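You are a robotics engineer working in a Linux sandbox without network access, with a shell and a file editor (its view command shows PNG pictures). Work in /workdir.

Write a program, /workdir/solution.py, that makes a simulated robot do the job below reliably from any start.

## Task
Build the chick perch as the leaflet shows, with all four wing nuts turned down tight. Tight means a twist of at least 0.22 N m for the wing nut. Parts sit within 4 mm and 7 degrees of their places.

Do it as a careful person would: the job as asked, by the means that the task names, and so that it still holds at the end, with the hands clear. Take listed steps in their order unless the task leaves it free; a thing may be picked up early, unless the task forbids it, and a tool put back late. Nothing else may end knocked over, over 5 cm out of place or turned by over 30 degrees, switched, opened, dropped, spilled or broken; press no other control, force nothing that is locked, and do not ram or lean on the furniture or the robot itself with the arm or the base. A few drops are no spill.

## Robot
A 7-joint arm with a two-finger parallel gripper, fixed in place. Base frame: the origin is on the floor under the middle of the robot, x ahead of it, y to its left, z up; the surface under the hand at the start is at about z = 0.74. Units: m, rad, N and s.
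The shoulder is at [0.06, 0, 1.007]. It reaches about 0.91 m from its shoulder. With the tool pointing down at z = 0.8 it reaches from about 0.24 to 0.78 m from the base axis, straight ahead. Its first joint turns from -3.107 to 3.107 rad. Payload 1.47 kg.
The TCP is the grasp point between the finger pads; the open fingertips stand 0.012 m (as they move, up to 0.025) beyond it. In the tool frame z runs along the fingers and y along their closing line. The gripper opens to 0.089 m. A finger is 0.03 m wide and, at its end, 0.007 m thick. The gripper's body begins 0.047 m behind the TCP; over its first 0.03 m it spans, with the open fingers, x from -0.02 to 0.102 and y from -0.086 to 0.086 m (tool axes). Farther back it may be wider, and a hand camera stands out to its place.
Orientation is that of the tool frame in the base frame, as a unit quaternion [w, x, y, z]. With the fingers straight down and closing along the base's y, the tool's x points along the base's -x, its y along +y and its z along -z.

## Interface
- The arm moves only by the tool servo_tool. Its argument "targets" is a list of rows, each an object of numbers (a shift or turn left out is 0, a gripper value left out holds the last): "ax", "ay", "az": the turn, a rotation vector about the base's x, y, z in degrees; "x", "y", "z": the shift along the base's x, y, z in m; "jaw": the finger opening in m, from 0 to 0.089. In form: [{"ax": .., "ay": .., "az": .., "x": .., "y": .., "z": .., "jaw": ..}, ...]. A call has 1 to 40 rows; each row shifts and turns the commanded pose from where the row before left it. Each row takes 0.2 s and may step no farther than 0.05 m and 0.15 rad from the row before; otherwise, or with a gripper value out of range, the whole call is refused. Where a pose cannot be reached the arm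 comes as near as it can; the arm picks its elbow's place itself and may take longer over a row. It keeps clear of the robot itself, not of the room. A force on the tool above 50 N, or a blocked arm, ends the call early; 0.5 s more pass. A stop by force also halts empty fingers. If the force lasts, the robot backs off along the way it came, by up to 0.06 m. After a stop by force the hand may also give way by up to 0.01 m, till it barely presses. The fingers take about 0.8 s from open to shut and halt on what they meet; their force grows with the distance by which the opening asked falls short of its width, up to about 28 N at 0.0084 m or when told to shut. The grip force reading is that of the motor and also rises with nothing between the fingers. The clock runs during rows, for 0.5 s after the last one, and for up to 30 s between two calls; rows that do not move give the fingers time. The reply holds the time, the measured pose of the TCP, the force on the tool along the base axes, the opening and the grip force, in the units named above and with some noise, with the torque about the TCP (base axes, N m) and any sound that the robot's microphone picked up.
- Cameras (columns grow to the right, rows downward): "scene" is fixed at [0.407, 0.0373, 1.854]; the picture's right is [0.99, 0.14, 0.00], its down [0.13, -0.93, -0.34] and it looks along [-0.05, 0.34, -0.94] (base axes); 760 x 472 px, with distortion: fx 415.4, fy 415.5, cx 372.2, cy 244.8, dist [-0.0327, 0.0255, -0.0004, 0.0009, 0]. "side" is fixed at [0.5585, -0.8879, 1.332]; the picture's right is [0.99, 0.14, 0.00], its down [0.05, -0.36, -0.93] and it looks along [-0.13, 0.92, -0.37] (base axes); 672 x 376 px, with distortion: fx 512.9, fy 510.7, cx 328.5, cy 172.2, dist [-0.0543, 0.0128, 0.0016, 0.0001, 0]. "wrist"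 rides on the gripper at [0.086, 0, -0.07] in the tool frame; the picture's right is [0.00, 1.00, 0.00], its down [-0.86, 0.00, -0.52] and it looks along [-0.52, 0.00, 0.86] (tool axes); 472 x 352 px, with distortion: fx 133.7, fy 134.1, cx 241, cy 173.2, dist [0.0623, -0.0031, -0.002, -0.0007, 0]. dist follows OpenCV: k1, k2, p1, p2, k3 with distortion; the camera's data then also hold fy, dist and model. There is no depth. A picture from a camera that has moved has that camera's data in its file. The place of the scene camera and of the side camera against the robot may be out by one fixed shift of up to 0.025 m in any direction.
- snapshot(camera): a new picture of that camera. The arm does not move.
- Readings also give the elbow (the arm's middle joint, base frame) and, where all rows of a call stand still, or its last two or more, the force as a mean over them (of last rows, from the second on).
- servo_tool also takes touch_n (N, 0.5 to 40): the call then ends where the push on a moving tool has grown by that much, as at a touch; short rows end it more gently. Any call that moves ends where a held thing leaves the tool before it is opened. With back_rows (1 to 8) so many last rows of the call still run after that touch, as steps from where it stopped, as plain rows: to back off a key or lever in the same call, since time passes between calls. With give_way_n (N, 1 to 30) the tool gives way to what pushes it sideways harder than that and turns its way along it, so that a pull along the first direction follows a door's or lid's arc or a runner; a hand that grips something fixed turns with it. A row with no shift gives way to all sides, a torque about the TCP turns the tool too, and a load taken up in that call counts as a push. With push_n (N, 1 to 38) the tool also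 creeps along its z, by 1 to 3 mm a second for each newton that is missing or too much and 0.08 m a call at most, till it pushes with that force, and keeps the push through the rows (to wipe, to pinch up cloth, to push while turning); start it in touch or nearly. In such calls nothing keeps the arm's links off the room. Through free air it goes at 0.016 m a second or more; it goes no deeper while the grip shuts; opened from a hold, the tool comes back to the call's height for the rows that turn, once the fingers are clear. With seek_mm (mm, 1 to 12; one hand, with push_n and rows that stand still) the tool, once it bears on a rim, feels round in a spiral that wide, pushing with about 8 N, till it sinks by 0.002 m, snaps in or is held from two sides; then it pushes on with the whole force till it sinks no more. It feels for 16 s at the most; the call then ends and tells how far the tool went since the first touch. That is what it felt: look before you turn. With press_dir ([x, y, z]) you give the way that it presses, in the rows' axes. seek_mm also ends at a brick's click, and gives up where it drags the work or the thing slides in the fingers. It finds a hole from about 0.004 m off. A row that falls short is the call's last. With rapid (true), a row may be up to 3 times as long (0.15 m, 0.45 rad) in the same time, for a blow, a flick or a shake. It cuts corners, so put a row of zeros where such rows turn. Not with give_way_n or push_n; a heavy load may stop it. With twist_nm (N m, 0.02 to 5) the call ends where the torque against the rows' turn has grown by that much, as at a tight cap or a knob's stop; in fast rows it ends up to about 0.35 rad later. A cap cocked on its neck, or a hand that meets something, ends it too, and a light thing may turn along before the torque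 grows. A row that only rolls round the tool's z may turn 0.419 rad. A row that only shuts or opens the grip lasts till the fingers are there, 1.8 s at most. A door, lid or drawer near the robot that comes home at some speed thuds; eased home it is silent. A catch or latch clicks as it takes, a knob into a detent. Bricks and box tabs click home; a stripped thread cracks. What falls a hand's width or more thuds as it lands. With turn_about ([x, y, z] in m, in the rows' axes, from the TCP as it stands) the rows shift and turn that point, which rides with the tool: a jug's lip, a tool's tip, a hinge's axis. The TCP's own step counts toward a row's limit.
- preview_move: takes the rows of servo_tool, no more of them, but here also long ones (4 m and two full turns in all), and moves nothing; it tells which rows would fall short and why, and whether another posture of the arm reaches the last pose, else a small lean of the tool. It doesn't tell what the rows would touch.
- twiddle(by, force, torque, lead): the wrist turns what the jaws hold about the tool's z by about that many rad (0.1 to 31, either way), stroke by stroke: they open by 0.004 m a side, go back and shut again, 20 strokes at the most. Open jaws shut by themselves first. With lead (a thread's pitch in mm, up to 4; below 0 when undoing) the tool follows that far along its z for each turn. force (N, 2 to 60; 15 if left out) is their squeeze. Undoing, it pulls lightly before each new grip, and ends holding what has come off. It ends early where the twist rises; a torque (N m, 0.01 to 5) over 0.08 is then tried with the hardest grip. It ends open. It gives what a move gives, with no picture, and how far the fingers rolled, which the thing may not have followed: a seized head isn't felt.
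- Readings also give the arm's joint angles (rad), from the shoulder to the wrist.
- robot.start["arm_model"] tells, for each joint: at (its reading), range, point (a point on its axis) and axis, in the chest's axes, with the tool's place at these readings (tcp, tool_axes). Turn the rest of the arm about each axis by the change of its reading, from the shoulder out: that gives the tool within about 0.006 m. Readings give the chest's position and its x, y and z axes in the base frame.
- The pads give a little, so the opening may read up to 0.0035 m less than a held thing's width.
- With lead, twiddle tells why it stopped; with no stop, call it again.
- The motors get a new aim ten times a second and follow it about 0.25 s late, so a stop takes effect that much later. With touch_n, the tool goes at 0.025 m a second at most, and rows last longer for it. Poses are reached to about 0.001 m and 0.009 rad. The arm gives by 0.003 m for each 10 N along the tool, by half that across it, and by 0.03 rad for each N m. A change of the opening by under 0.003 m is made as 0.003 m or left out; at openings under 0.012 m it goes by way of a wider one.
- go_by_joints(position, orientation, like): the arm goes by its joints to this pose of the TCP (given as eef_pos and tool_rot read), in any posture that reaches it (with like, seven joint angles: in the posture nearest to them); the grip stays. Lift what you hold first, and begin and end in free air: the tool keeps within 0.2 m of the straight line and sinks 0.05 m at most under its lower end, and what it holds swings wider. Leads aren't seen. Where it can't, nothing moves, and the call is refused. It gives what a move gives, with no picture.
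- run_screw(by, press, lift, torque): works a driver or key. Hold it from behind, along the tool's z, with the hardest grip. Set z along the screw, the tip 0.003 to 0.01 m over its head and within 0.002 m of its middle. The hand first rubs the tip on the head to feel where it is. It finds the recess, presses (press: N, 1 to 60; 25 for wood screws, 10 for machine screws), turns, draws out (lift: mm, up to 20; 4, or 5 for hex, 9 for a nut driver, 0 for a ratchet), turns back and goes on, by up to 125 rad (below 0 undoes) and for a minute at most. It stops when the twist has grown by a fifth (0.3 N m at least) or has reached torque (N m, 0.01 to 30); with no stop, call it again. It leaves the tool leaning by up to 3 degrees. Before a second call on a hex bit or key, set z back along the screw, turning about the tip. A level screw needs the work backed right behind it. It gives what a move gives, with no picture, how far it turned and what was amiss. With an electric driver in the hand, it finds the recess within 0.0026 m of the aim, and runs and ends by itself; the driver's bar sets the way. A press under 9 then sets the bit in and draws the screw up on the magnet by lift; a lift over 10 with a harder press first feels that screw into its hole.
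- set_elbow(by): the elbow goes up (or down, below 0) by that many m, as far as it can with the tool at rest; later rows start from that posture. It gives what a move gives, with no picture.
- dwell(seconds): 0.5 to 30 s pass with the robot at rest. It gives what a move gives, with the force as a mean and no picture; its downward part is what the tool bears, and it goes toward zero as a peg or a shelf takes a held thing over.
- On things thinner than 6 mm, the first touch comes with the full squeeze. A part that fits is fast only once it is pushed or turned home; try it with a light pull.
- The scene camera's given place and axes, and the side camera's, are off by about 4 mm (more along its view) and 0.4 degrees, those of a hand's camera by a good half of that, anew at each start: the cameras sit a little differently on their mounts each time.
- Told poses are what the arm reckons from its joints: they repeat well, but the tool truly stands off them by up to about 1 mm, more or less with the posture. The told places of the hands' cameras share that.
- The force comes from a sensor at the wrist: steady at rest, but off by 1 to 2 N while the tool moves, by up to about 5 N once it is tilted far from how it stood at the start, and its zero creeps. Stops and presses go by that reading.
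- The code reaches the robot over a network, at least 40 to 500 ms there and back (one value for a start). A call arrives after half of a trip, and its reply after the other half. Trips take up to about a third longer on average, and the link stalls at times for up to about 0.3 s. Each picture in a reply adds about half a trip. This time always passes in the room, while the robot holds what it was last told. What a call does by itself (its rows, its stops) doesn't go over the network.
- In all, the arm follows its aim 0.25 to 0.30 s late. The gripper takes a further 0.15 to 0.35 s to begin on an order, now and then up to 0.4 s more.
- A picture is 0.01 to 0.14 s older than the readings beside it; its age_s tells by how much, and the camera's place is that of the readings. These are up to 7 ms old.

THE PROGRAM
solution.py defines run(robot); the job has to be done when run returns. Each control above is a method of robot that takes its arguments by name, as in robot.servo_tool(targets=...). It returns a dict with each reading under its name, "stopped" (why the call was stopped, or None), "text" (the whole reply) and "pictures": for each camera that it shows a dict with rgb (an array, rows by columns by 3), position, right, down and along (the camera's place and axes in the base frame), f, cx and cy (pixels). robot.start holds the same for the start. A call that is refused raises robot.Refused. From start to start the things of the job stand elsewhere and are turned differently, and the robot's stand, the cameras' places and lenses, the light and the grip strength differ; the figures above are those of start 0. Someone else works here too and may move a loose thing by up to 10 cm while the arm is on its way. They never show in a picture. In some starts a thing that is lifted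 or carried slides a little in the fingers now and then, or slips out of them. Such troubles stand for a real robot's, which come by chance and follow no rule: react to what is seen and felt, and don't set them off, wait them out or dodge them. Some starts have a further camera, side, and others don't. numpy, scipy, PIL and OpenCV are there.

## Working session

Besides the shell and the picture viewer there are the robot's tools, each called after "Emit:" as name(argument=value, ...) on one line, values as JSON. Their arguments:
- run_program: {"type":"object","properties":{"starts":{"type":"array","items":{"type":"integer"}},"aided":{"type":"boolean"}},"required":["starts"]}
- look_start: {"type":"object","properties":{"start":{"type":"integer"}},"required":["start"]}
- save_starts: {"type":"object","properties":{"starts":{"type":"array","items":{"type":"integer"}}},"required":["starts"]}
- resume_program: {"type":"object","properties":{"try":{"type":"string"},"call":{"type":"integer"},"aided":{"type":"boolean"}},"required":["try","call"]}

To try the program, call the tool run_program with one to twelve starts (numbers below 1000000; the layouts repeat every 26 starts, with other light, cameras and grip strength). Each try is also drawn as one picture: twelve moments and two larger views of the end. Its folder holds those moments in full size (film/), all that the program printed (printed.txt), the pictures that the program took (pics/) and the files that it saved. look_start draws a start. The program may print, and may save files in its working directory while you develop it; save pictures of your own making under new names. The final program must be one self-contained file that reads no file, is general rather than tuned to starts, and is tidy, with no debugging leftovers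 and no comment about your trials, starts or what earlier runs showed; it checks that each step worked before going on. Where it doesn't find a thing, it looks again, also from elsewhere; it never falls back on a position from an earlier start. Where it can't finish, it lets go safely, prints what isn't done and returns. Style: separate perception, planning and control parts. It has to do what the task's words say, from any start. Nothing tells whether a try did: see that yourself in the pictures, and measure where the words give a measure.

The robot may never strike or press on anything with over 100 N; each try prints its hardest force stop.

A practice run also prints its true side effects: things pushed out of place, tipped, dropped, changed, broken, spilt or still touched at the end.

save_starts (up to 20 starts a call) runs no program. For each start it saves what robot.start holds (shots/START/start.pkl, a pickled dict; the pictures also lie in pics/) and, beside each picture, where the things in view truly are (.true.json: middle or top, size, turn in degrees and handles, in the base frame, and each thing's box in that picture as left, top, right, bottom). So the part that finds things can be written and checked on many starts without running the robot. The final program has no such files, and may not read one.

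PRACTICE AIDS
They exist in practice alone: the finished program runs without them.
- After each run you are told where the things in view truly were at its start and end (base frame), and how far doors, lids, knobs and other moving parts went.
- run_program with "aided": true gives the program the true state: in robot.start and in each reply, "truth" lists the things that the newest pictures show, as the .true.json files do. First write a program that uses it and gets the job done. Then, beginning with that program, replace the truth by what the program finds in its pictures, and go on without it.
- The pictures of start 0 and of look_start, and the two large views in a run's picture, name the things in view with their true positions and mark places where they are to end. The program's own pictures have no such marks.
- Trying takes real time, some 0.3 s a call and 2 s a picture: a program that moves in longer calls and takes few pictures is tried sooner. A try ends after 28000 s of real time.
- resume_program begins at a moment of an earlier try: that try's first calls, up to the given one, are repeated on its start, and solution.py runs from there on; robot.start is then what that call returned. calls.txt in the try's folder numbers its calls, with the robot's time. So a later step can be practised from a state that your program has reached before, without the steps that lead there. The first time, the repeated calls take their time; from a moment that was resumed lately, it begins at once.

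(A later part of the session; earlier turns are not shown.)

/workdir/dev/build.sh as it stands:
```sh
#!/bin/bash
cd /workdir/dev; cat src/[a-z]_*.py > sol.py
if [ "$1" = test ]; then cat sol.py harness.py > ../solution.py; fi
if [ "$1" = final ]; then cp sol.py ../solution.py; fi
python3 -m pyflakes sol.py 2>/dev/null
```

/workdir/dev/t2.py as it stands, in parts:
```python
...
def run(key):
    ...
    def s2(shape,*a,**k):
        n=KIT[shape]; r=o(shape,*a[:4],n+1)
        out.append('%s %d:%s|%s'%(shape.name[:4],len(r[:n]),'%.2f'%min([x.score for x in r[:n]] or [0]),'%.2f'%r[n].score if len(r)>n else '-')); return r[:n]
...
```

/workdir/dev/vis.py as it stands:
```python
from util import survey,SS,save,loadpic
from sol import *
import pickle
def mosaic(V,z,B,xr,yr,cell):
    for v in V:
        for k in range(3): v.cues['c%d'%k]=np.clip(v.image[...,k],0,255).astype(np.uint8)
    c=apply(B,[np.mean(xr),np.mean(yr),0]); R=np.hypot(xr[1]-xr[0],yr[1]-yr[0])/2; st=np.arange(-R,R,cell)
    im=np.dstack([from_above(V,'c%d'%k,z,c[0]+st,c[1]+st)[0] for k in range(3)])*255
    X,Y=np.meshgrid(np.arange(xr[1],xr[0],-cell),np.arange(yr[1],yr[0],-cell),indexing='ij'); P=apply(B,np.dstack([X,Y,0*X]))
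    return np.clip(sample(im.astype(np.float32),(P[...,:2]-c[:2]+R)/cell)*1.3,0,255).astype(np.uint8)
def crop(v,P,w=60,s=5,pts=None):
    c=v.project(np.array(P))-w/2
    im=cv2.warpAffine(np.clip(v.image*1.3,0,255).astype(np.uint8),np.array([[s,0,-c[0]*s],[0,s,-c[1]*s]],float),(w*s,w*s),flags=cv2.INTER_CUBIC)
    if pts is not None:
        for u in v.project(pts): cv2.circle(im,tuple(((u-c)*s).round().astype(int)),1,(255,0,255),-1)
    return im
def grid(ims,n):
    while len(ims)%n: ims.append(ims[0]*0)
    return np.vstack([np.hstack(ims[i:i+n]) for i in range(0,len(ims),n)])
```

```bash
cd /workdir/dev; cat src/e_planning.py src/f_control.py
```

```text
# ======================================================================================
# Planning
# ======================================================================================

# A way to hold a kind of part. The hand comes from the part's top, or from so far round to its side; it twists about
# that direction and tilts about its own closing line (degrees). It aims at a height and a station along the part,
# which lie at a depth and an offset in the pads. Skews are further twists and leans that the closing pads straighten
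# out. Earlier entries are better.
Hold = namedtuple("Hold", "height twists tilts depths offsets stations skews sides",
                  defaults=[(0.0,), (0.0,), ((0, 0),), (0,)])
Grasp = namedtuple("Grasp", "tool opening grip width cost")

ALL_ROUND, ALONG, ACROSS = tuple(range(0, 360, 15)), (0, 180), (90, 270)
TILTS = (0, 15, -15, 30, -30, 42)
STEEP_TILTS = (-45, -38, -52, -60, 45, -75, 75, -90, 90, -105, 105)
OVERTURNED_TILTS = (135, -135, 150, -150, 165, -165, 180, 120, -120)
SKEWS = tuple((twist, lean) for lean in (0, 12, -12, 24, -24) for twist in (0, 20, -20))
RAIL_HOLD = Hold(0.011, ALONG, (0, 12, -12, 24), (0.008, 0.005, 0.002), stations=(0.03, 0.0, -0.03))
RAIL_STATIONS = (0.0, -0.05, 0.05, -0.09, 0.09, -0.12, 0.12)
HOLDS = {                               # good for building a part in
    PALE_RAIL: [RAIL_HOLD],
    STAINED_RAIL: [RAIL_HOLD],
    SPACER: [Hold(0.033, ALL_ROUND, TILTS, (0.012, 0.005), (0.0, -0.006))],
    PEG: [Hold(0.046, ALL_ROUND, TILTS, (0.01, 0.005), (0.0, -0.006, 0.006))],
    NUT: [Hold(0.008, ALONG, (0,), (0.005,))],
    CUP: [Hold(0.037, ALL_ROUND, TILTS, (0.01, 0.006))],
    MIRROR: [Hold(0.074, ALONG, TILTS, (0.012,))],
}
ROUGH_HOLDS = {                         # good enough for moving a part to a better place, or standing it up
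    **dict.fromkeys(RAILS, [
        RAIL_HOLD._replace(stations=RAIL_STATIONS),
        Hold(RAIL_Z / 2, ALONG, (0, 15, -15), (-0.005, -0.009), stations=RAIL_STATIONS, sides=(90, -90))]),
    SPACER: [*HOLDS[SPACER],
             Hold(0.034, ACROSS, STEEP_TILTS, (0.012, 0.008, 0.005), (0.0, -0.006)),
             Hold(SPACER_Z / 2, ALONG, (*TILTS, -42), (0.008, 0.004), (0.0, -0.008, 0.008), skews=SKEWS[:3],
                  sides=(90, -90))],
    PEG: [*HOLDS[PEG],
          Hold(0.046, ACROSS, STEEP_TILTS, (0.006, 0.0045, 0.003), (0.0, -0.006, -0.011, 0.008)),
          Hold(0.018, ACROSS, (90, -90, 70, -70), (0.003,), (0.0, -0.008, 0.008))],
    NUT: [Hold(0.008, ALONG, TILTS, (0.005, 0.002), (0.0, -0.008, 0.008), skews=SKEWS[:3]),
          Hold(0.017, ALONG, (*TILTS, 55), (0.005,), (0.0, -0.009, 0.009), (-0.012, 0.012), SKEWS),
          Hold(0.016, ACROSS, (*TILTS, 55), (0.006, 0.003), (0.0, -0.008, 0.008), skews=SKEWS[:3]),
          Hold(0.014, ACROSS, STEEP_TILTS + OVERTURNED_TILTS, (0.004, 0.003), (0.0, -0.0125, 0.0125)),
          Hold(0.005, ALONG, (180, 160, -160), (0.005,), (0.0, -0.008, 0.008), skews=SKEWS[:3]),
          Hold(0.005, ALONG, (0, 20, -20), (0.003, 0.0), (0.0, -0.008, 0.008), sides=(100, -100))],
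    CUP: [*HOLDS[CUP],
          Hold(0.033, ACROSS, STEEP_TILTS + OVERTURNED_TILTS, (0.01, 0.006), (0.0, -0.006, 0.006)),
          Hold(0.03, ALL_ROUND, (180, 160, -160), (0.01, 0.006))],
    MIRROR: [*HOLDS[MIRROR],
             Hold(0.06, ACROSS, STEEP_TILTS, (0.004, 0.0015), (0.0, -0.014, 0.014)),
             Hold(0.03, ACROSS, STEEP_TILTS, (0.004, 0.0015), (0.0, -0.014, 0.014)),
             Hold(0.05, ALONG, (90, -90, 70, -70), (0.0, -0.01))],
}
RIGHTING = 46                           # degrees of lean from which a part that is let go comes to stand by itself
RELEASES = {                            # the leans at which a part may be let go on the table
    **dict.fromkeys(RAILS, (0, 20, 45, 90)),
    SPACER: (0, 20, 90), PEG: (0, 82), NUT: (0, 15, 30, 38, 101, 180), CUP: (0, 48, 85, 100, 180), MIRROR: (0, 90),
}
SPARES = (0.008, 0.005, 0.003)          # room between each open finger and the part
GRID = 0.00104                          # the arm comes to rest in steps of about this length
ROLL_LIMIT = 160 * DEG
ROOMY = 0.006                           # more clearance than this is no better for a grasp
TIGHT = 0.0012
TRAVEL_ROOM = 0.015
CARRY_HEIGHT = 0.062                    # clear of any part that stands on the table, wherever that may be


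def stretch(tool):
    """The way from the shoulder to the wrist for a tool pose."""
    axis = tool[:3, 2]
    flange = place_of(tool) - 0.247 * axis - SHOULDER
    across = flange - (flange @ axis) * axis
    return flange - 0.076 * across / norm(across)


def in_reach(tool):
    wrist = stretch(tool)
    return norm(wrist) <= 0.632 and norm(wrist[:2]) >= 0.13 and abs(to_polar(tool)[3]) <= ROLL_LIMIT


def within_reach(polar):
    """The tool pose for a polar pose, drawn in or pushed out as far as the arm needs."""
    polar = np.array(polar)
    for _ in range(150):
        wrist = stretch(from_polar(polar))
        if norm(wrist) > 0.633:
            polar[0] -= 0.003
        elif norm(wrist[:2]) < 0.129 or polar[0] < 0.19:
            polar[0] += 0.003
        else:
            break
    return from_polar(polar)


def room(tool, points, things):
    """How far points that ride on the tool stay from the things and the table."""
    points = apply(tool, points)
    return min(distances(points, things).min(), points[:, 2].min() - TABLE)


def clear_above(tool, points, things):
    """The tool pose, raised as far as it takes for the points on it to be clear."""
    for rise in np.arange(0, 0.2, 0.01):
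        raised = within_reach(to_polar(shift(z=rise) @ tool))
        if room(raised, points, things) > 0.01:
            break
    return raised


def crowding(clearance):
    return 3 * (max(0.0, ROOMY - clearance) / ROOMY) ** 2


def width_between(pads, thing):
    """How far the fingers must open for a thing; pads is the pose of the middle between their tips."""
    points = apply(inv(pads) @ thing.pose, thing.shape.skin)
    return 2 * np.abs(points[(abs(points[:, 0]) < 0.02) & (points[:, 2] < 0.001), 1]).max(initial=0.0)


def postures(thing, holds):
    """Cost and pose of the pads for each way of holding that the arm reaches, and their pose once they have closed."""
    for rank, hold in enumerate(holds):
        for side, twist, tilt, (skew, lean), *choices in product(
                hold.sides, hold.twists, hold.tilts, hold.skews,
                *map(enumerate, (hold.depths, hold.offsets, hold.stations))):
            ranks, (depth, offset, station) = zip(*choices)
            aim = thing.pose @ shift(z=hold.height) @ turn(x=side * DEG) @ turn(z=twist * DEG) @ shift(station)
            within = shift(-offset, 0, depth)
            pads = aim @ hand_down((0, 0, 0), skew * DEG, tilt * DEG) @ turn(x=lean * DEG) @ within
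            if abs(pads[2, 1]) < 0.6 and pads[2, 2] < -0.55 and in_reach(pads @ shift(z=-0.024)):
                angles = min(abs(tilt), 45) + abs(skew) + 2 * abs(lean) + np.arccos(-pads[2, 2]) / DEG
                cost = angles / 40 + 2 * abs(pads[2, 1]) + 0.4 * (rank + sum(ranks)) + 0.1 * abs(to_polar(pads)[3])
                yield cost, pads, aim @ hand_down((0, 0, 0), 0, tilt * DEG) @ within


def grasps(thing, holds, things):
    """The clear ways to take a thing that have not failed yet, the best first."""
    ready = []
    for index, (cost, pads, square) in enumerate(sorted(postures(thing, holds), key=lambda posture: posture[0])):
        while ready and ready[0][0] <= cost:
            yield heappop(ready)[2]
        width = round(width_between(square, thing), 4)
        back = shift(z=-fingertip(width))
        tool = pads @ back
        if any(norm(tool - failed) < 0.3 for failed in thing.shunned) or room(tool, hand_skin(round(width, 3)), []) < TIGHT:
            continue
        stages = (0.0,) if abs(tool[2, 1]) < 0.12 else (0.0, 0.015, 0.03)
        for spare in SPARES:
            opening = round(width_between(pads, thing) + 2 * spare, 3)
            points = np.vstack([apply(tool, hand_skin(min(opening, WIDE_OPEN))) + out * way_out(tool) for out in stages])
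            if opening <= WIDE_OPEN and points[:, 2].min() > TABLE + TIGHT and (clearance := distances(points, things).min()) > TIGHT:
                total = cost + crowding(min(spare, clearance))
                grasp = Grasp(tool, opening, inv(square @ back) @ thing.pose, width, total)
                heappush(ready, (total, (index, spare), grasp))
    while ready:
        yield heappop(ready)[2]


def seating(grip, width, seats, things):
    """Of the poses that a held thing may take, the one that suits the hand best, or None."""
    options = []
    for seat in seats:
        tool = seat @ inv(grip)
        if tool[2, 2] < -0.55 and in_reach(tool) and in_reach(shift(z=0.06) @ tool):
            points = apply(tool, hand_skin(min(round(width + 2 * SPARES[1], 3), WIDE_OPEN)))
            if points[:, 2].min() > TABLE and (clearance := distances(points, things).min()) > TIGHT:
                options.append((crowding(clearance / 2) + 0.1 * abs(to_polar(tool)[3]), len(options), seat))
    return min(options)[2] if options else None


def transfer(options, seats, things):
    """The first of the grasps from which their thing can also be put onto one of the seats, or None."""
    tried = set()
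    for grasp in options:
        kind = tuple(np.round(grasp.grip[:3, 2:] if len(seats) > 4 else grasp.grip[:3], 3).ravel())
        if kind not in tried and seating(grasp.grip, grasp.width, seats, things) is not None:
            return grasp
        tried.add(kind)
    return None


def direct_grasp(thing, seats, things):
    """The best grasp for building a thing in as it stands, or None."""
    if thing.lost or lean_of(thing.pose) > (4 if thing.shape is not PEG else 35) * DEG:
        return None
    return transfer(grasps(thing, HOLDS[thing.shape], things), seats, things)


def resting_poses(shape, spot):
    """For each lean at which a thing may be let go, the most upright first, its poses on a spot of the table.

    One that stays lying gets its top towards the robot, from where it is the easiest to stand up.
    """
    for lean in RELEASES[shape]:
        poses = []
        for twist, side in product(ALONG if shape in RAILS else ALL_ROUND, {lean, -lean}):
            pose = spot @ turn(z=twist * DEG) @ turn(x=side * DEG) @ shift(*-shape.middle)
            if shape in RAILS or lean < RIGHTING or pose[:3, 2] @ away_at(place_of(spot)) < 0.05:
                poses.append(shift(z=TABLE - apply(pose, shape.skin)[:, 2].min()) @ pose)
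        yield poses


def rough_grasp(thing, spot, things):
    """The grasp with which a thing can be left the most upright on a spot, or None."""
    choices = list(resting_poses(thing.shape, spot))
    for seats, options in zip(choices, tee(grasps(thing, ROUGH_HOLDS[thing.shape], things), len(choices))):
        if (grasp := transfer(options, seats, things)) is not None:
            return grasp
    return None


def drag(scene, thing, length=0.05):
    """The tool pose at which shut fingers touch a thing's top, and the way to draw it into the open; or None."""
    things, fingers, stages = scene.known(thing), hand_skin(0.0), (0.0, 0.25, 0.5, 1.0)
    points = apply(thing.pose, thing.shape.skin)
    top = np.r_[points[points[:, 2] > thing.top - 0.002, :2].mean(0), thing.top]
    ways = [length * turn(z=bearing * DEG)[:3, 0] for bearing in ALL_ROUND]
    ways = [way for way in ways if scene.within_table(top + way) > 0.04]
    ways.sort(key=lambda way: -sum(distances(points + stage * way, things).min() for stage in stages))
    for way, lean, offset, heading in product(ways[:6], (0, 20, -20), (0.0, 0.012, -0.012), ALL_ROUND):
        tool = hand_down(top, heading * DEG) @ turn(x=lean * DEG) @ shift(offset, 0, -fingertip(0.0))
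        poses = [shift(*stage * way) @ tool for stage in stages]
        if all(in_reach(pose) and room(pose, fingers, things) > 2 * TIGHT for pose in poses):
            return tool, way
    return None


def travel(start, end, points, things, low):
    """A clear way for points on the tool: up, round the robot and down, as lists of poses.

    A low way is for a load: it keeps just over the loose parts, and rises only where something stands higher.
    """
    def count(first, last):
        return int(np.ceil(abs(last - first) / [0.03, 0.05, 0.03, 0.11, 0.09, 0.09] - 0.05).max())

    def leg(first, last):
        return [within_reach(polar) for polar in np.linspace(first, last, count(first, last) + 1)[1:]]

    first, last, fine = to_polar(start), to_polar(end), 4
    relief = Relief(things, TABLE + CARRY_HEIGHT, TRAVEL_ROOM)
    polars = np.linspace(first, last, fine * max(1, count(first, last)) + 1)
    apart = abs(np.subtract.outer(*[np.arange(len(polars))] * 2)) / fine
    needs = np.full(len(polars), TABLE if low else max(first[2], last[2]))
    needs[[0, -1]] = np.maximum(needs[0], (first[2], last[2]))
    for _ in range(6):
        polars[:, 2] = np.minimum((needs - 0.025 * np.maximum(apart - 1, 0)).max(1), 1.17)
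        lacks = np.array([relief.lack(apply(within_reach(polar), points)).max() for polar in polars])
        if lacks.max() < 0.001:
            break
        needs = np.where(lacks > 0, np.maximum(needs, polars[:, 2] + lacks), needs)
    legs = [leg(first, polars[0]), [within_reach(polar) for polar in polars[fine::fine]], leg(polars[-1], last)]
    legs = [poses for poses in legs if poses]
    legs[-1][-1] = end
    return legs


def viewpoint(eye, points, things):
    """A clear tool pose that brings the camera as near as may be to eye, or None."""
    options = []
    tilts = (28, 10) if eye[2] > TABLE + 0.22 else (10, 28)
    for tilt, roll in product(tilts, (0, -45, 45, -90, 90)):
        wish = hand_down(eye, azimuth(eye) + roll * DEG, tilt * DEG) @ inv(CAMERA)
        for rise in np.arange(0, 0.2, 0.02):
            tool = within_reach(to_polar(shift(z=rise) @ wish))
            if room(tool, points, things) > TRAVEL_ROOM:
                miss = norm(place_of(tool @ CAMERA) - eye)
                options.append((miss + 0.0002 * abs(roll) + 0.0005 * abs(tilt - tilts[0]), len(options), tool))
                break
        if options and min(options)[0] < 0.006:
            break
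    return min(options)[2] if options else None


def survey_eyes(scene, height=0.26, spacing=0.17):
    """Places for the camera that cover the table as far as the arm reaches, to and fro."""
    eyes = []
    for lap, radius in enumerate((0.31, 0.47, 0.63, 0.78)):
        for bearing in np.arange(-1.4, 2.8, spacing / radius)[::(-1) ** lap]:
            eye = np.array([*SHOULDER[:2] + radius * np.array([np.cos(bearing), np.sin(bearing)]), TABLE + height])
            if scene.within_table(eye) > -0.01 and distances(eye[None] - 0.2 * UP, scene.things, 0.1)[0] > -0.02:
                eyes.append(eye)
    return eyes


def hunting_grounds(scene, start, spacing=0.26):
    """Points to search round for a lost thing: where it was, and then all over the table, the nearest first."""
    frame, half = scene.table
    steps = [((np.arange(count) + 0.5) / count * 2 - 1) * size for size in half for count in [round(2 * size / spacing)]]
    points = [apply(frame, [x, y, 0]) for x, y in product(*steps)]
    return [start, *sorted((point for point in points if norm((point - SHOULDER)[:2]) < 0.9),
                           key=lambda point: norm(point - start))]


def free_spot(scene, thing):
    """An upright pose for a thing on a free part of the table that the hand reaches well."""
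    spots = [standing(*SHOULDER[:2], bearing) @ standing(radius, 0, twist, 0)
             for radius, bearing, twist in product(np.arange(0.34, 0.63, 0.02), np.arange(-1.4, 2.8, 0.04), (0, 0.8, -0.8))]
    spine = np.linspace(-1, 1, 9)[:, None] * [thing.shape.radius, 0, 0]
    spots = [pose for pose in spots if scene.within_table(apply(pose, spine)).min() > 0.06]
    clear = distances(np.vstack([apply(pose, spine) for pose in spots]), scene.without(thing), 0.09)
    places = np.array([place_of(pose) for pose in spots])
    bother = 0.02 * norm(places - thing.place, axis=1) + 0.06 * abs(norm((places - SHOULDER)[:, :2], axis=1) - 0.48)
    return spots[np.argmax(clear.reshape(len(spots), -1).min(1) - bother)]


def spiral(reach):
    """Steps on the arm's grid round a middle, the nearest first."""
    steps = [np.array(step, float) for step in product(range(-reach, reach + 1), repeat=2)]
    return sorted((step for step in steps if 0 < norm(step) < reach + 0.5), key=lambda step: (norm(step), np.arctan2(*step)))


def probes(aim, twists):
    """Poses round an aim at which to feel for the way in, after the aim itself has failed."""
    poses = [shift(*step * GRID) @ pose for step in [np.zeros(2), *spiral(3)] for pose in spun(aim, twists)]
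    return iter(poses[1:])


# ======================================================================================
# Control
# ======================================================================================

SLACK = np.repeat([0.0006, 0.33 * DEG], 3)      # the arm stands at most this far from its commanded pose
STILL = np.zeros(6)
HIGH = 1.09                             # a height of the tool that is clear of everything


class Setback(Exception):
    """A step did not work out this time."""


class Slip(Setback):
    """What was held has left the fingers."""


class Arm:
    """The arm, its gripper and its camera. tool is the measured pose and aim the commanded one."""

    def __init__(self, robot):
        self.robot = robot
        self.mount = np.eye(4)
        self.note(robot.start)

    def call(self, control, **arguments):
        try:
            return getattr(self.robot, control)(**arguments)
        except self.robot.Refused as refusal:
            raise Setback(f"the robot refused a move ({refusal})") from refusal

    def note(self, reply, aim=None):
        w, x, y, z = reply["tool_rot"]
        self.tool = shift(*reply["eef_pos"])
        self.tool[:3, :3] = Rotation.from_quat([x, y, z, w]).as_matrix()
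        self.aim = self.tool if aim is None else stepped(self.tool, np.clip(step_between(self.tool, aim), -SLACK, SLACK))
        self.gap = reply["finger_gap"]
        self.force = np.array(reply.get("mean force", reply["contact_force"]))
        self.torque = np.array(reply["wrist_torque"])
        self.joints = np.array(reply["joint angles"])
        self.stopped = bool(reply["stopped"])

    @property
    def height(self):
        return self.tool[2, 3]

    def send(self, rows, **options):
        """Runs rows, each a step or an opening of the fingers; False if something stopped them."""
        for first in range(0, len(rows), 40):
            targets, aim = [], self.aim
            for row in rows[first:first + 40]:
                if np.ndim(row):
                    targets.append(dict(zip(("x", "y", "z", "ax", "ay", "az"), (row * np.repeat([1, 1 / DEG], 3)).tolist())))
                    aim = stepped(aim, row)
                else:
                    targets.append({"jaw": float(min(row, WIDE_OPEN))})
            self.note(self.call("servo_tool", targets=targets, **options), aim)
            if self.stopped:
                return False
        return True

    def follow(self, *legs):
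        """Goes through lists of poses, with a pause at the end of each."""
        rows, last = [], self.aim
        for poses in legs:
            for goal in poses:
                for pose in line(last, goal):
                    rows.append(step_between(last, pose))
                    last = pose
            rows += [STILL] * 2
        return self.send(rows)

    def settle(self, goal):
        """Closes what small gap is left to a goal."""
        for _ in range(2):
            step = step_between(self.aim, goal)
            if (abs(step) > SLACK / 3).any():
                self.send([*pieces(step, 0.015, 0.06), STILL])

    def feel(self, way, touch, pace=0.002):
        """Moves straight along way until the push has grown by touch; False if it did."""
        return self.send(pieces(np.r_[way, 0, 0, 0], pace), touch_n=touch)

    def feel_to(self, goal, touch, pace=0.002):
        return self.feel(place_of(goal) - place_of(self.aim), touch, pace)

    def lower_to(self, height, touch, pace=0.002):
        return self.feel(min(height - self.aim[2, 3], 0) * UP, touch, pace)

    def rolling(self, angle, pace=0.4):
        """The rows that roll a downward tool, anticlockwise from above."""
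        return pieces(np.r_[0, 0, 0, angle * UP], swing=pace)

    def unwind(self):
        """Goes from a high pose to one in the posture that has the elbow up and the wrist unrolled."""
        self.send([*pieces(np.r_[max(0.0, HIGH - self.height) * UP, 0, 0, 0]), WIDE_OPEN])
        bearing = azimuth(place_of(self.tool))
        goal = from_polar([0.4, bearing, HIGH, 0, 0, 0])
        x, y, z, w = Rotation.from_matrix(goal[:3, :3]).as_quat()
        with suppress(Setback):
            self.note(self.call("go_by_joints", position=place_of(goal).tolist(), orientation=[w, x, y, z],
                                like=[bearing, -0.2, 0, 1.9, 0, 1.4, 0]))

    def raise_elbow(self):
        """Brings an elbow that has drifted sideways back over the arm."""
        if abs(self.joints[2]) > 0.5:
            with suppress(Setback):
                self.note(self.call("set_elbow", by=0.1), self.aim)

    def look(self):
        return View(self.call("snapshot", camera="wrist")["pictures"]["wrist"], self.tool, self.gap, self.mount)
```

```bash
cd /workdir/dev; cat src/g_job.py
```

```text
# ======================================================================================
# The job
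# ======================================================================================

SURE, LIKELY = 0.33, 0.15               # scores of a search that end a hunt at once, and that will do at its end
BASE_MATCH = 0.45


class Worker:
    """Finds, fetches and carries parts; what it holds rides on the tool at self.grip."""

    def __init__(self, robot):
        self.arm, self.scene = Arm(robot), Scene()
        self.held, self.grip, self.width = None, None, None

    # ---------------------------------------------------------------- moving

    def outline(self):
        """Points on the hand and on what it holds, in the tool frame."""
        hand = hand_skin(round(self.arm.gap, 3))
        return np.vstack([hand, apply(self.grip, self.held.shape.skin)]) if self.held else hand

    def obstacles(self):
        return self.scene.without(self.held)

    def go(self, goal):
        """Takes the tool to a pose by a clear way."""
        arm = self.arm
        for _ in range(3):
            free = arm.follow(*travel(arm.aim, goal, self.outline(), self.obstacles(), bool(self.held)))
            self.check_hold()
            if not free:
                break
            arm.raise_elbow()
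            if (abs(step_between(arm.tool, goal)) < 6 * SLACK).all():
                return
        raise Setback("the arm does not get to its goal")

    def open_to(self, opening):
        """Sets the empty fingers, after rising to where they have room for it."""
        arm = self.arm
        if abs(opening - arm.gap) > 0.003:
            sweep = np.vstack([hand_skin(round(gap, 3)) for gap in np.linspace(arm.gap, opening, 3)])
            tool = clear_above(arm.aim, sweep, self.obstacles())
            if tool[2, 3] > arm.aim[2, 3] + 0.005:
                arm.follow([tool])
            arm.send([opening])

    def withdraw(self):
        self.go(within_reach([0.38, azimuth(place_of(self.arm.tool)), HIGH, 0, 0, 0]))

    def check_hold(self):
        thing = self.held
        if thing:
            thing.pose = self.arm.tool @ self.grip
            if self.arm.gap < 0.002:
                self.held = None
                thing.pose = standing(*thing.place[:2], yaw_of(thing.pose), min(thing.place[2], TABLE + thing.shape.radius))
                thing.lose()
                raise Slip(f"the {thing.shape.name} slipped out of the fingers")

    # ---------------------------------------------------------------- looking

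    def look_from(self, eye):
        """A view from as near to eye as the camera gets."""
        if not self.held:
            self.open_to(WIDE_OPEN)
        tool = viewpoint(eye, self.outline(), self.obstacles())
        if tool is not None:
            self.go(tool)
        return self.arm.look()

    def look_about(self, point, size):
        """Views of the table round a point, from above and from four sides, for a thing of some size."""
        bearings = azimuth(point) + np.arange(4) * np.pi / 2
        offsets = [np.zeros(2), *((0.1 + 0.3 * size) * np.stack([np.cos(bearings), np.sin(bearings)], 1))]
        return [self.look_from(np.r_[point[:2] + offset, TABLE + 0.19 + 0.4 * size]) for offset in offsets]

    def look_round(self, radius=0.42):
        """Views of the whole table from high above."""
        bearings = np.arange(-40, 111, 30) * DEG
        views = []
        for bearing in bearings[::1 if azimuth(place_of(self.arm.tool)) < bearings.mean() else -1]:
            self.go(from_polar([radius, bearing, HIGH, 0, 0, -30 * DEG]))
            views.append(self.arm.look())
        return views

    def survey(self):
        """Finds the table, the base and all the parts, and learns the camera's true mount from the base."""
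        arm = self.arm
        arm.unwind()
        views = []
        for radius in (0.42, 0.5, 0.35):
            views += self.look_round(radius)
            scene = Scene.from_overview(views)
            if scene.complete:
                break
        if scene.base is None:
            raise Setback("the base is not to be seen")
        self.scene, close = scene, []
        for roll, tilt in ((-140, 0), (-70, 0), (0, 25), (70, 0), (140, 0)):
            self.go(hand_down(scene.base.place + 0.2 * UP, azimuth(scene.base.place) + roll * DEG, tilt * DEG))
            close.append(arm.look())
        close += [self.look_from(eye) for eye in survey_eyes(scene)]
        pose, score = fit(BASE, scene.base.pose, close, [], (0.01, 0.01, 0.001, 0, 0, 0.05), (5, 4, 3, 2, 1.5, 1.5),
                          calibrate=True)
        if score < BASE_MATCH:
            raise Setback("the base is not where it seemed to be")
        scene.move_base(pose)
        arm.mount = inv(close[0].told) @ close[0].camera
        for view in views:
            view.camera = view.told @ arm.mount
        scene.take_stock(views + close)

    def hunt(self, thing, points):
        """Searches for a lost thing round one point after another."""
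        best = Sighting(None, 0.0)
        for point in points:
            for _ in range(2):
                found = self.scene.search(thing, self.look_about(point, thing.shape.radius), point)
                point, before = apply(found.pose, thing.shape.middle), point
                if found.score < 0.1 or norm((point - before)[:2]) < 0.05:
                    break
            best = best_of([best, found])
            if best.score > SURE:
                break
        if best.score < LIKELY:
            raise Setback(f"the {thing.shape.name} is not to be seen")
        thing.pose, thing.lost = best.pose, False

    def locate(self, thing):
        """Checks from close by where a loose thing and its neighbours are, hunting for any that is gone."""
        scene = self.scene
        for _ in range(3):
            if thing.lost:
                self.hunt(thing, hunting_grounds(scene, thing.middle))
            view = self.look_from(np.r_[thing.middle[:2], thing.top + 0.115 + 0.9 * thing.shape.radius])
            scene.check(thing, view)
            for other in scene.gone_from(view):
                other.lose()
                with suppress(Setback):
                    self.hunt(other, [other.middle])
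            if not thing.lost:
                return view
        raise Setback(f"the {thing.shape.name} is not where it seemed to be")

    def sight_base(self, views, about):
        """Brings the base's pose up to date, most exactly round a point."""
        scene = self.scene
        pose, score = fit(BASE, scene.base.pose, views, scene.known(scene.base), (0.002, 0.002, 0.0006, 0, 0, 0.012),
                          pivot=shift(*about))
        if score < BASE_MATCH:
            scene.find_base(self.look_round())
            raise Setback("the base has moved")
        scene.move_base(pose)

    def sight_held(self, view):
        """Brings the held thing's pose in the hand up to date."""
        self.check_hold()
        self.held.pose = refined_in_hand(self.held.shape, self.held.pose, view, self.scene.known(self.held))
        self.grip = inv(view.tool) @ self.held.pose

    # ---------------------------------------------------------------- taking and letting go

    def take(self, thing, grasp, view):
        """Picks a thing up by a grasp that was planned from a view."""
        arm, others = self.arm, self.scene.known(thing)
        way = way_out(grasp.tool)
        way *= (thing.top + 0.008 - apply(grasp.tool, hand_skin(grasp.opening))[:, 2].min()) / way[2]
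        self.open_to(grasp.opening)
        self.go(within_reach(to_polar(shift(*way) @ grasp.tool)))
        views, before = [view, arm.look()], thing.pose
        thing.pose = refined(thing.shape, before, views, others).pose
        if not shows(thing, views[-1], others):
            thing.pose = before
            thing.lose()
            raise Setback(f"the {thing.shape.name} is no longer where it was")
        goal = thing.pose @ inv(before) @ grasp.tool
        arm.settle(shift(*way * (arm.aim[2, 3] - goal[2, 3]) / way[2]) @ goal)
        if trouble := self.clasp(thing, grasp, goal):
            thing.shunned.append(grasp.tool)
            arm.send([grasp.opening])
            arm.feel(way, 8, 0.005)
            raise Setback(trouble)

    def clasp(self, thing, grasp, goal):
        """Brings the open fingers to their goal, shuts them and lifts; gives what went wrong, or None."""
        arm, name = self.arm, thing.shape.name
        if not any(arm.feel_to(goal, 4, 0.003) for _ in range(2)) and arm.height > goal[2, 3] + 0.002:
            return f"the hand met something on its way to the {name}"
        arm.send([0.0])
        if not max(0.002, grasp.width - 0.005) < arm.gap < grasp.width + 0.003:
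            return f"the fingers did not close well on the {name}"
        miss = apply(inv(arm.tool), place_of(goal))         # the pads make up for it only along their closing line
        self.held, self.width, self.grip = thing, grasp.width, shift(miss[0], 0, miss[2]) @ grasp.grip
        for _ in range(2):
            lifted = arm.feel_to(shift(z=0.025) @ goal, 8, 0.005)
            self.check_hold()
            if lifted:
                return None
        self.held = None
        return f"the {name} is stuck"

    def let_go(self):
        """Opens the fingers a little and draws them off the thing."""
        arm, thing = self.arm, self.held
        thing.pose, self.held = arm.tool @ self.grip, None
        arm.send([arm.gap + 2 * SPARES[1] + 0.001])
        rise = thing.top + 0.012 - apply(arm.tool, self.outline())[:, 2].min()
        arm.feel(np.clip(rise, 0.005, 0.06) * way_out(arm.tool), 5, 0.005)

    def hover(self, pose, point=(0, 0, 0), lift=0.0):
        """Lifts the held thing a little and sets it over a pose, most exactly at a point of it."""
        arm = self.arm
        tool = pose @ inv(self.grip)
        tool[2, 3] = arm.aim[2, 3] + lift
        if lift:
            arm.follow([shift(z=lift) @ arm.aim], [tool])
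        arm.settle(tool)
        lever = apply(self.grip, point)
        arm.settle(shift(*((tool - arm.tool)[:2, :3] @ lever)) @ tool)

    def set_down(self):
        """Leaves the held thing on a free part of the table, as upright as the grip allows."""
        arm, thing = self.arm, self.held
        for poses in resting_poses(thing.shape, free_spot(self.scene, thing)):
            if (seat := seating(self.grip, self.width, poses, self.obstacles())) is not None:
                break
        else:
            raise Setback(f"there is no room to set the {thing.shape.name} down")
        self.go(shift(z=0.02) @ seat @ inv(self.grip))
        self.sight_held(arm.look())
        self.hover(seat)
        arm.lower_to((seat @ inv(self.grip))[2, 3] - 0.008, 2, 0.0015)
        self.check_hold()
        self.let_go()
        thing.pose = plainest(thing.shape, seat)
        if lean_of(seat) < RIGHTING * DEG:
            thing.pose = standing(*thing.middle[:2], yaw_of(seat))
        thing.shunned.clear()

    def drag_out(self, thing):
        """Draws a thing that the fingers cannot get round into the open, with their tips on its top."""
        arm, plan = self.arm, drag(self.scene, thing)
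        thing.shunned.clear()
        if plan is None:
            raise Setback(f"the {thing.shape.name} cannot be got at")
        tool, way = plan
        self.open_to(0.0)
        self.go(shift(z=0.012) @ tool)
        arm.lower_to(tool[2, 3] - 0.005, 2, 0.0015)
        arm.send([np.r_[-GRID * UP, 0, 0, 0]])
        arm.feel(way, 10, 0.004)
        arm.feel(0.02 * UP, 8, 0.005)
        thing.pose = shift(*way) @ thing.pose
        thing.lose()

    def fetch(self, shape, seats):
        """Picks up the handiest loose part of a kind; one that has fallen or is hard to get at is first put right."""
        scene = self.scene

        def effort(thing):
            grasp = direct_grasp(thing, seats, scene.known(thing))
            return (10 if grasp is None else grasp.cost) - 30 * thing.astray + 7 * thing.tries

        thing = min(scene.loose(shape), key=effort)
        thing.tries += 1
        for _ in range(5):
            view = self.locate(thing)
            if grasp := direct_grasp(thing, seats, scene.known(thing)):
                return self.take(thing, grasp, view)
            if grasp := rough_grasp(thing, free_spot(scene, thing), scene.known(thing)):
                self.take(thing, grasp, view)
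                self.set_down()
            else:
                self.drag_out(thing)
        raise Setback(f"the {shape.name} cannot be taken squarely")

    def recover(self):
        """Gets clear of the work after a setback, and leaves what is held in a safe place."""
        arm = self.arm
        with suppress(Setback):
            arm.feel(0.04 * UP, 6, 0.004)
            self.check_hold()
            if self.held:
                self.set_down()
        if thing := self.held:
            with suppress(Setback):
                arm.lower_to(TABLE, 3, 0.004)
                self.let_go()
            thing.lose()
        with suppress(Setback):
            self.withdraw()
        if arm.height > HIGH - 0.1 and not self.held:
            with suppress(Setback):
                arm.unwind()
```

```bash
cd /workdir/dev; cat src/h_steps.py; cat ed.py sm.py lg.sh vw.py
```

```text
ATTEMPTS = 8
TIGHT_TWIST = 0.4                                       # N m; well over what the task calls tight
CLEAR_OF_WINGS, ROUND_THE_HUB = 0.048, 0.021            # openings of the fingers about a wing nut
WING_LAG = 33 * DEG                                     # how far pads round the hub turn before they meet the wings
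FIRST_ROLL, THREADING = 150 * DEG, 230 * DEG            # the wrist's roll when a nut meets its bolt, and its first turn
STUB_TWISTS = sorted(np.arange(-5, 7) * 7.5, key=abs)   # to try for a square stub that may face any way


class Builder(Worker):
    """Carries out the leaflet's steps. A seat is the pose of a part that is built in, and its mouth is how much
    higher the part is when it just clears what it goes onto."""

    # ---------------------------------------------------------------- what all steps share

    def build_in(self, shape, owner, seat, twists, mouth, insert, early=0.0):
        """Fetches a part and has insert bring it to its seat on the owner; the hand goes no lower than early over it.

        insert lets go of the part and tells whether it was felt to go home.
        """
        seats = spun(shift(z=early) @ seat, twists)
        if not self.held:
            self.fetch(shape, [owner.pose @ seat for seat in seats])
        thing = self.held
        chosen = seating(self.grip, self.width, [owner.pose @ seat for seat in seats], self.obstacles())
        if chosen is None:
            raise Setback(f"the {shape.name} cannot be brought to its place")
        seat = shift(z=-early) @ inv(owner.pose) @ chosen
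        try:
            self.present(owner, seat, mouth)
            felt = insert(owner.pose @ seat)
        except Slip:
            if norm((thing.place - place_of(owner.pose @ seat))[:2]) > 0.02:
                raise
            felt = False
        self.confirm(thing, owner.pose @ seat, mouth, felt)
        return thing

    def present(self, owner, seat, mouth):
        """Holds the part just over its mouth, and measures both on the way there."""
        arm, scene = self.arm, self.scene
        views = []
        for rise, back in ((0.035, 0.05), (0.007, 0.0)):
            tool = shift(z=mouth + rise) @ owner.pose @ seat @ inv(self.grip)
            self.go(clear_above(shift(*-back * tool[:2, 0]) @ tool, self.outline(), self.obstacles()) if back else tool)
            views.append(arm.look())
            self.sight_held(views[-1])
            self.sight_base(views, apply(owner.pose, place_of(seat)))
            if owner is not scene.base:
                owner.pose = fit(owner.shape, owner.pose, views, scene.known(owner), (0.002, 0.001, 0.0003, 0, 0, 0.005),
                                 (3, 2, 1.5), pivot=owner.pose @ shift(*place_of(seat))).pose

    def work_in(self, seat, touch, near=0.004, pace=0.002, twists=(0,), watch=False):
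        """Lowers the held part to its seat, and feels round for the way on wherever it is held up.

        With watch, it looks after each touch whether that has turned the part in the fingers.
        """
        arm = self.arm
        aim, least, lift = seat, np.inf, 0.0
        while True:
            floor = (seat @ inv(self.grip))[2, 3]
            self.hover(aim, lift=lift)
            arm.lower_to(floor - 0.003, touch, pace)
            if near < arm.height - floor < least - 0.004:
                arm.lower_to(floor - 0.003, touch + 2, pace / 2)
            self.check_hold()
            left = arm.height - floor
            if left <= near:
                return
            if left < least - 0.004:
                least, aims = left, probes(aim, twists)
            aim, lift = next(aims, None), 0.003
            if aim is None:
                raise Setback(f"the {self.held.shape.name} does not go in")
            if watch:
                self.sight_held(arm.look())

    def confirm(self, thing, seat, mouth, felt):
        """Looks whether a part that is out of the hand sits at its seat, and if so counts it as built in."""
        scene, name = self.scene, thing.shape.name
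        views = [self.arm.look()]
        pose, score = scene.over_seat(thing, seat, 0.0, views)
        if not (felt and score > 0.5 and norm(place_of(pose) - place_of(seat)) < 0.003):
            thing.pose = shift(z=mouth) @ seat
            aside = place_of(seat) - apply(scene.base.pose, [-0.02, 0, place_of(seat)[2] - TABLE])
            views.append(self.look_from(apply(seat, thing.shape.middle) + 0.08 * aside / norm(aside) + 0.14 * UP))
            pose, score = scene.over_seat(thing, seat, mouth, views)
        thing.pose, thing.loose, thing.lost = pose, True, False
        if score < (0.25 if felt else 0.4):
            thing.lose()
            raise Setback(f"the {name} is not at its place")
        if norm(place_of(pose) - place_of(seat)) > 0.004:
            thing.astray = True
            raise Setback(f"the {name} has not gone home")
        thing.pose, thing.loose = shift(z=seat[2, 3] - pose[2, 3]) @ pose, False

    # ---------------------------------------------------------------- ways to put a part in; each lets go of it

    def slide_on(self, seat, touch, early=0.0, near=0.004):
        twists = STUB_TWISTS if self.held.shape is CUP and self.held.astray else (0,)
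        self.work_in(shift(z=early) @ seat, touch, near, twists=twists)
        self.let_go()
        return True

    def push_peg(self, seat, side):
        """Works the peg into the rail and on into the runner, and pushes it home with the fingertips."""
        arm = self.arm
        self.work_in(shift(z=PEG_HEAD - 0.011) @ seat, 2.5, pace=0.0008, watch=True)
        runner_hole = apply(self.scene.base.pose, [NOTCH_X, side * HOLE_Y, 0])
        self.work_in(standing(*runner_hole[:2], yaw_of(seat), seat[2, 3] + 0.009), 5, 0.005)
        self.let_go()
        press = hand_down(np.r_[runner_hole[:2], seat[2, 3] + PEG.height + fingertip(0.0)], yaw_of(arm.tool))
        arm.send([0.0, *pieces(step_between(arm.aim, shift(z=0.02) @ press), 0.01)])
        for push in (14, 24):
            arm.lower_to(press[2, 3] - 0.006, push)
            if (proud := arm.height - press[2, 3]) < 0.003:
                break
        arm.send([*pieces(np.r_[0.02 * UP, 0, 0, 0], 0.01), 0.04])
        return abs(proud) < 0.003

    def hang_on_bolts(self, seat):
        """Lowers a rail, tipped a little, so that first one hole and then the other is felt onto its bolt."""
        arm = self.arm
        first = np.array([HOLE_Y * np.sign(self.grip[0, 0]), 0, 0])     # the hole on the camera's side
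        pitch = turn(y=1.5 * DEG * np.sign(first[0]))
        aim, point, steps = seat @ pitch, first, iter(spiral(3))
        middle, floor, lift = aim, (seat @ inv(self.grip))[2, 3], 0.0
        unloaded = arm.torque
        while True:
            self.hover(aim, point, lift)
            arm.lower_to(floor + 0.01, 3)
            self.check_hold()
            if arm.height < floor + 0.013:
                return self.slide_on(aim @ inv(pitch), 5)
            if point is first:
                arm.send([np.r_[-GRID * UP, 0, 0, 0], STILL, STILL])
                if (arm.torque - unloaded) @ np.cross(seat[:3, :3] @ first, UP) < 0:
                    middle, point, steps = aim, -first, iter(spiral(3))
            step, lift = next(steps, None), 0.003
            if step is None:
                raise Setback("the rail does not go over the bolts")
            along, across = (seat[:2, :2].T @ step) * GRID
            if point is first:
                aim = shift(*step * GRID) @ middle
            else:
                aim = middle @ shift(along) @ shift(*first) @ turn(z=-across / (2 * first[0])) @ shift(*-first)

    def thread_on(self, seat):
        """Turns the held nut onto its bolt until a light pull no longer lifts it."""
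        arm = self.arm
        floor = (seat @ inv(self.grip))[2, 3]
        for step in [np.zeros(2), *spiral(1)]:
            self.hover(shift(*step * 1.5 * GRID) @ seat)
            arm.lower_to(floor - 0.006, 3)
            self.check_hold()
            arm.send(arm.rolling(-THREADING), push_n=4)
            height, gap = arm.height, arm.gap
            arm.feel(0.007 * UP, 7, 0.001)
            if arm.height < height + 0.0025 or arm.gap < gap - 0.0008:
                self.held = None
                arm.send([CLEAR_OF_WINGS])
                return True
            arm.send([np.r_[0.003 * UP, 0, 0, 0], *arm.rolling(THREADING)])
        raise Setback("the wing nut does not take the thread")

    def run_down(self, foot):
        """Turns a started nut down to its foot's place and then tight; False if the twist never rises.

        On the way down the pads stand loose round the hub and only push the wings along.
        """
        arm = self.arm
        goal = hand_down(foot + (0.003 + fingertip(0.016)) * UP, azimuth(foot) + FIRST_ROLL - THREADING)
        self.open_to(CLEAR_OF_WINGS)
        if norm(step_between(arm.tool, goal)) > 0.05:
            self.go(shift(z=0.025) @ goal)
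            arm.feel_to(goal, 6)
        arm.settle(goal)
        lag, tight = 0.0, False
        for _ in range(16):
            roll = to_polar(arm.aim)[3]
            back = lag + np.pi * (roll + lag + np.pi < ROLL_LIMIT)
            stroke, lag = FIRST_ROLL - THREADING - WING_LAG - roll - back, WING_LAG
            if not arm.send([CLEAR_OF_WINGS, *arm.rolling(back), STILL, ROUND_THE_HUB, *arm.rolling(stroke)],
                            twist_nm=0.15):
                arm.send([CLEAR_OF_WINGS, *arm.rolling(WING_LAG), STILL, 0.0])
                lag, tight = 0.0, not arm.send(arm.rolling(-60 * DEG, 2 * DEG), twist_nm=TIGHT_TWIST)
                if tight:
                    break
        arm.send([CLEAR_OF_WINGS])
        arm.feel(0.03 * UP, 5, 0.005)
        return tight

    # ---------------------------------------------------------------- the leaflet's steps

    def lay_pale_rail(self):
        self.build_in(PALE_RAIL, self.scene.base, standing(NOTCH_X, 0, 90 * DEG, NOTCH_Z), ALONG, RUNNER_Z - NOTCH_Z,
                      partial(self.slide_on, touch=3))

    def set_peg(self, side):
        rail = self.scene.built_at(PALE_RAIL, NOTCH_X, 0)
        hole = side * HOLE_Y * np.sign(rail.pose[:3, 0] @ self.scene.base.pose[:3, 1])
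        self.build_in(PEG, rail, shift(hole, 0, RAIL_Z - PEG_HEAD), ALL_ROUND, PEG_HEAD,
                      partial(self.push_peg, side=side), early=0.007)

    def set_spacer(self, x, side, level):
        foot = RUNNER_Z + level * SPACER_Z
        mouth = BOLT_TOP[x] - foot
        early = max(0.0, mouth - 0.088)                 # a long bolt would meet the gripper's body
        self.build_in(SPACER, self.scene.base, shift(x, side * HOLE_Y, foot), ALL_ROUND, mouth,
                      partial(self.slide_on, touch=3, early=early, near=0.006), early)

    def hang_rail(self, x, level):
        foot = RUNNER_Z + level * SPACER_Z
        self.build_in(STAINED_RAIL, self.scene.base, standing(x, 0, 90 * DEG, foot), ALONG, BOLT_TOP[x] - foot + 0.002,
                      self.hang_on_bolts)

    def screw_nut(self, x, side, level):
        base, bolt = self.scene.base, shift(x, side * HOLE_Y, BOLT_TOP[x])
        nut = self.scene.built_at(NUT, x, side * HOLE_Y)
        if nut is None:
            self.fetch(NUT, spun(base.pose @ bolt, ALL_ROUND))
            twist = azimuth(place_of(base.pose @ bolt)) + FIRST_ROLL - yaw_of(base.pose @ inv(self.grip))
            nut = self.build_in(NUT, base, bolt, (twist / DEG,), 0.0, self.thread_on)
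        foot = apply(base.pose, [x, side * HOLE_Y, RUNNER_Z + level * SPACER_Z + RAIL_Z])
        tight = self.run_down(foot)
        self.confirm(nut, shift(*foot), 0.007, tight)
        if not tight:
            raise Setback("the wing nut does not come tight")

    def plug(self, shape, x, twists):
        rail = self.scene.built_at(STAINED_RAIL, x, 0)
        seat = standing(*rail.place[:2], yaw_of(self.scene.base.pose), rail.place[2] + RAIL_Z - STUB)
        self.build_in(shape, rail, inv(rail.pose) @ seat, twists, STUB, partial(self.slide_on, touch=4))

    def steps(self):
        """The leaflet's steps in their order, as what each does and how."""
        sides = ((-1, "right"), (1, "left"))
        rows = ((FRONT_X, 1, "front"), (REAR_X, 2, "rear"))
        yield "find the kit", self.survey
        yield "lay the pale rail in the notches", self.lay_pale_rail
        for side, hand in sides:
            yield f"set the {hand} peg", partial(self.set_peg, side)
        for (x, level, name), (side, hand) in product(
                ((REAR_X, 0, "first rear"), (FRONT_X, 0, "front"), (REAR_X, 1, "second rear")), sides):
            yield f"put the {name} {hand} spacer on its bolt", partial(self.set_spacer, x, side, level)
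        for x, level, name in rows:
            yield f"put the {name} stained rail on its bolts", partial(self.hang_rail, x, level)
        for (x, level, name), (side, hand) in product(rows, sides):
            yield f"turn the {name} {hand} wing nut down tight", partial(self.screw_nut, x, side, level)
        yield "put the cup in the front rail", partial(self.plug, CUP, FRONT_X, (0, 90, 180, 270))
        yield "put the mirror in the rear rail", partial(self.plug, MIRROR, REAR_X, (-90,))

    def attempt(self, step):
        """Tries a step several times; gives what last went wrong, or None once it has worked."""
        for _ in range(ATTEMPTS):
            try:
                return step()
            except Setback as setback:
                trouble = setback
                self.recover()
        return trouble


def run(robot):
    builder = Builder(robot)
    steps = list(builder.steps())
    for index, (_, step) in enumerate(steps):
        if trouble := builder.attempt(step):
            print(f"Stopped: {trouble}. Not done: " + "; ".join(name for name, _ in steps[index:]) + ".")
            break
    else:
        print("The chick perch is built.")
    with suppress(Setback):
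        builder.withdraw()
def sub(f,old,new,n=1):
    p='/workdir/dev/'+(f if f.endswith('.py') else 'src/'+{'a':'a_geometry','b':'b_models','c':'c_perception','d':'d_scene','e':'e_planning','f':'f_control','g':'g_job','h':'h_steps'}[f]+'.py'); s=open(p).read()
    if isinstance(old,tuple):
        i=s.index(old[0]); j=s.index(old[1],i+1) if old[1] else len(s); s=s[:i]+new+s[j:]
    else:
        assert s.count(old)>=1,('missing',old); assert n==0 or s.count(old)==n,('count',s.count(old),old); s=s.replace(old,new)
    open(p,'w').write(s)
import sys,re,glob
# per-step calls and probes
for d in sorted(glob.glob(f'/workdir/runs/{sys.argv[1]}*')):
    L=open(d+'/log.txt').read().split('\n'); out=[]; cur=None; n=0
    for l in L:
        m=re.match(r'  > (survey|lay_pale_rail|set_peg|set_spacer|hang_rail|screw_nut|plug)',l)
        if m: cur=[{'survey':'S','lay_pale_rail':'pale','set_peg':'peg','set_spacer':'sp','hang_rail':'rail','screw_nut':'nut','plug':'plug'}[m.group(1)],0,0,'']; out.append(cur)
        if l.startswith('      #') and cur:
            cur[1]+=1
            if 'touch_n' in l and 'stopped in' in l: cur[2]+=1
        if l.startswith('!!') and cur: cur[3]='!'
    print(d.split('/')[-1],' '.join(f"{a}{c}/{t}{e}" for a,c,t,e in out))
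#!/bin/bash
# lg.sh run step n from to
awk "/> $2/{f++} f==$3" /workdir/runs/$1*/log.txt | sed -E 's/^ +//; s/servo //; s/stopped in.*/STOP/; s/ q \[.*\]//; s/ +/ /g; s/\[ /[/g; s/\{|\}|'"'"'//g; s/touch_n: /t/; s/, / /g; s/-?0\. /0 /g; s/-?0\.\]/0]/g' | sed -n "$4,$5p" | cut -c1-150
from vis import *
import glob,sys
SH={s.name:s for s in (BASE,PALE_RAIL,STAINED_RAIL,SPACER,PEG,NUT,CUP,MIRROR,HOLDER,LEAFLET,ROBOT_FOOT)}
def recs(run):
    f=open(glob.glob(f'/workdir/runs/{run}*/views.pkl')[0],'rb'); out=[]
    while True:
        try: out.append(pickle.load(f))
        except EOFError: return out
def view(r,mount=None):
    p=dict(r['pic']); p['rgb']=cv2.imdecode(p['rgb'],1)
    return View(p,r['tool'],r['gap'],r['mount'] if mount is None else mount)
def edges(shape,pose,v,others=()):
    m=match_edges(shape,pose,v,list(others),2); return None if m is None else m[0]
def full(r,s=2,mark=True):
    v=view(r); im=cv2.resize(np.clip(v.image[:275]*1.25,0,255).astype(np.uint8),None,fx=s,fy=s,interpolation=cv2.INTER_CUBIC)
    if mark:
        th=[(SH[n],p) for n,p,l in r['things'] if n not in('robot','leaflet')]
        for sh,p in th:
            e=edges(sh,p,v,[t for t in th if t[1] is not p])
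            if e is not None:
                for u in v.project(e): cv2.circle(im,tuple(((u+.5)*s-.5).round().astype(int)),0,(255,0,255),-1)
    return im
if __name__=='__main__':
    R=recs(sys.argv[1]); n=list(map(int,sys.argv[2:]))
    save('a',grid([full(R[i],2 if len(n)<=2 else 1.5 if len(n)<=6 else 1) for i in n],1 if len(n)==1 else 2 if len(n)<=6 else 3))
```

```bash
cd /workdir/dev; sed -i 's/r=o(shape,\*a\[:4\],n+1)/r=o(shape,*a[:5],n+1)/' t2.py; ./build.sh test; nproc; timeout 500 python3 t2.py 023_start20 023_start1 021_start6 2>&1 | tail -8
```

```text
2
023_start20 pale 1:0.85|-  stai 2:0.61|-  mirr 1:0.50|-  cup 1:0.33|-  spac 6:0.43|-  peg 2:0.43|0.18  wing 4:0.11|-  leaf [0.22 0.27] -0 MISS [] [-0.23 -0.63] [0.51 0.63] 23s
023_start1 pale 1:0.87|-  stai 2:0.67|-  mirr 1:0.33|-  cup 1:0.39|-  spac 6:0.55|-  peg 2:0.28|0.15  wing 4:0.13|-  leaf [0.25 0.23] 3 MISS [] [-0.23 -0.62] [0.5  0.62] 26s
021_start6 pale 1:0.95|-  stai 2:0.75|-  mirr 1:0.46|-  cup 1:0.49|-  spac 6:0.69|-  peg 2:0.57|0.23  wing 4:0.15|-  leaf [0.26 0.25] 0 MISS [] [-0.23 -0.62] [0.5  0.62] 24s
```

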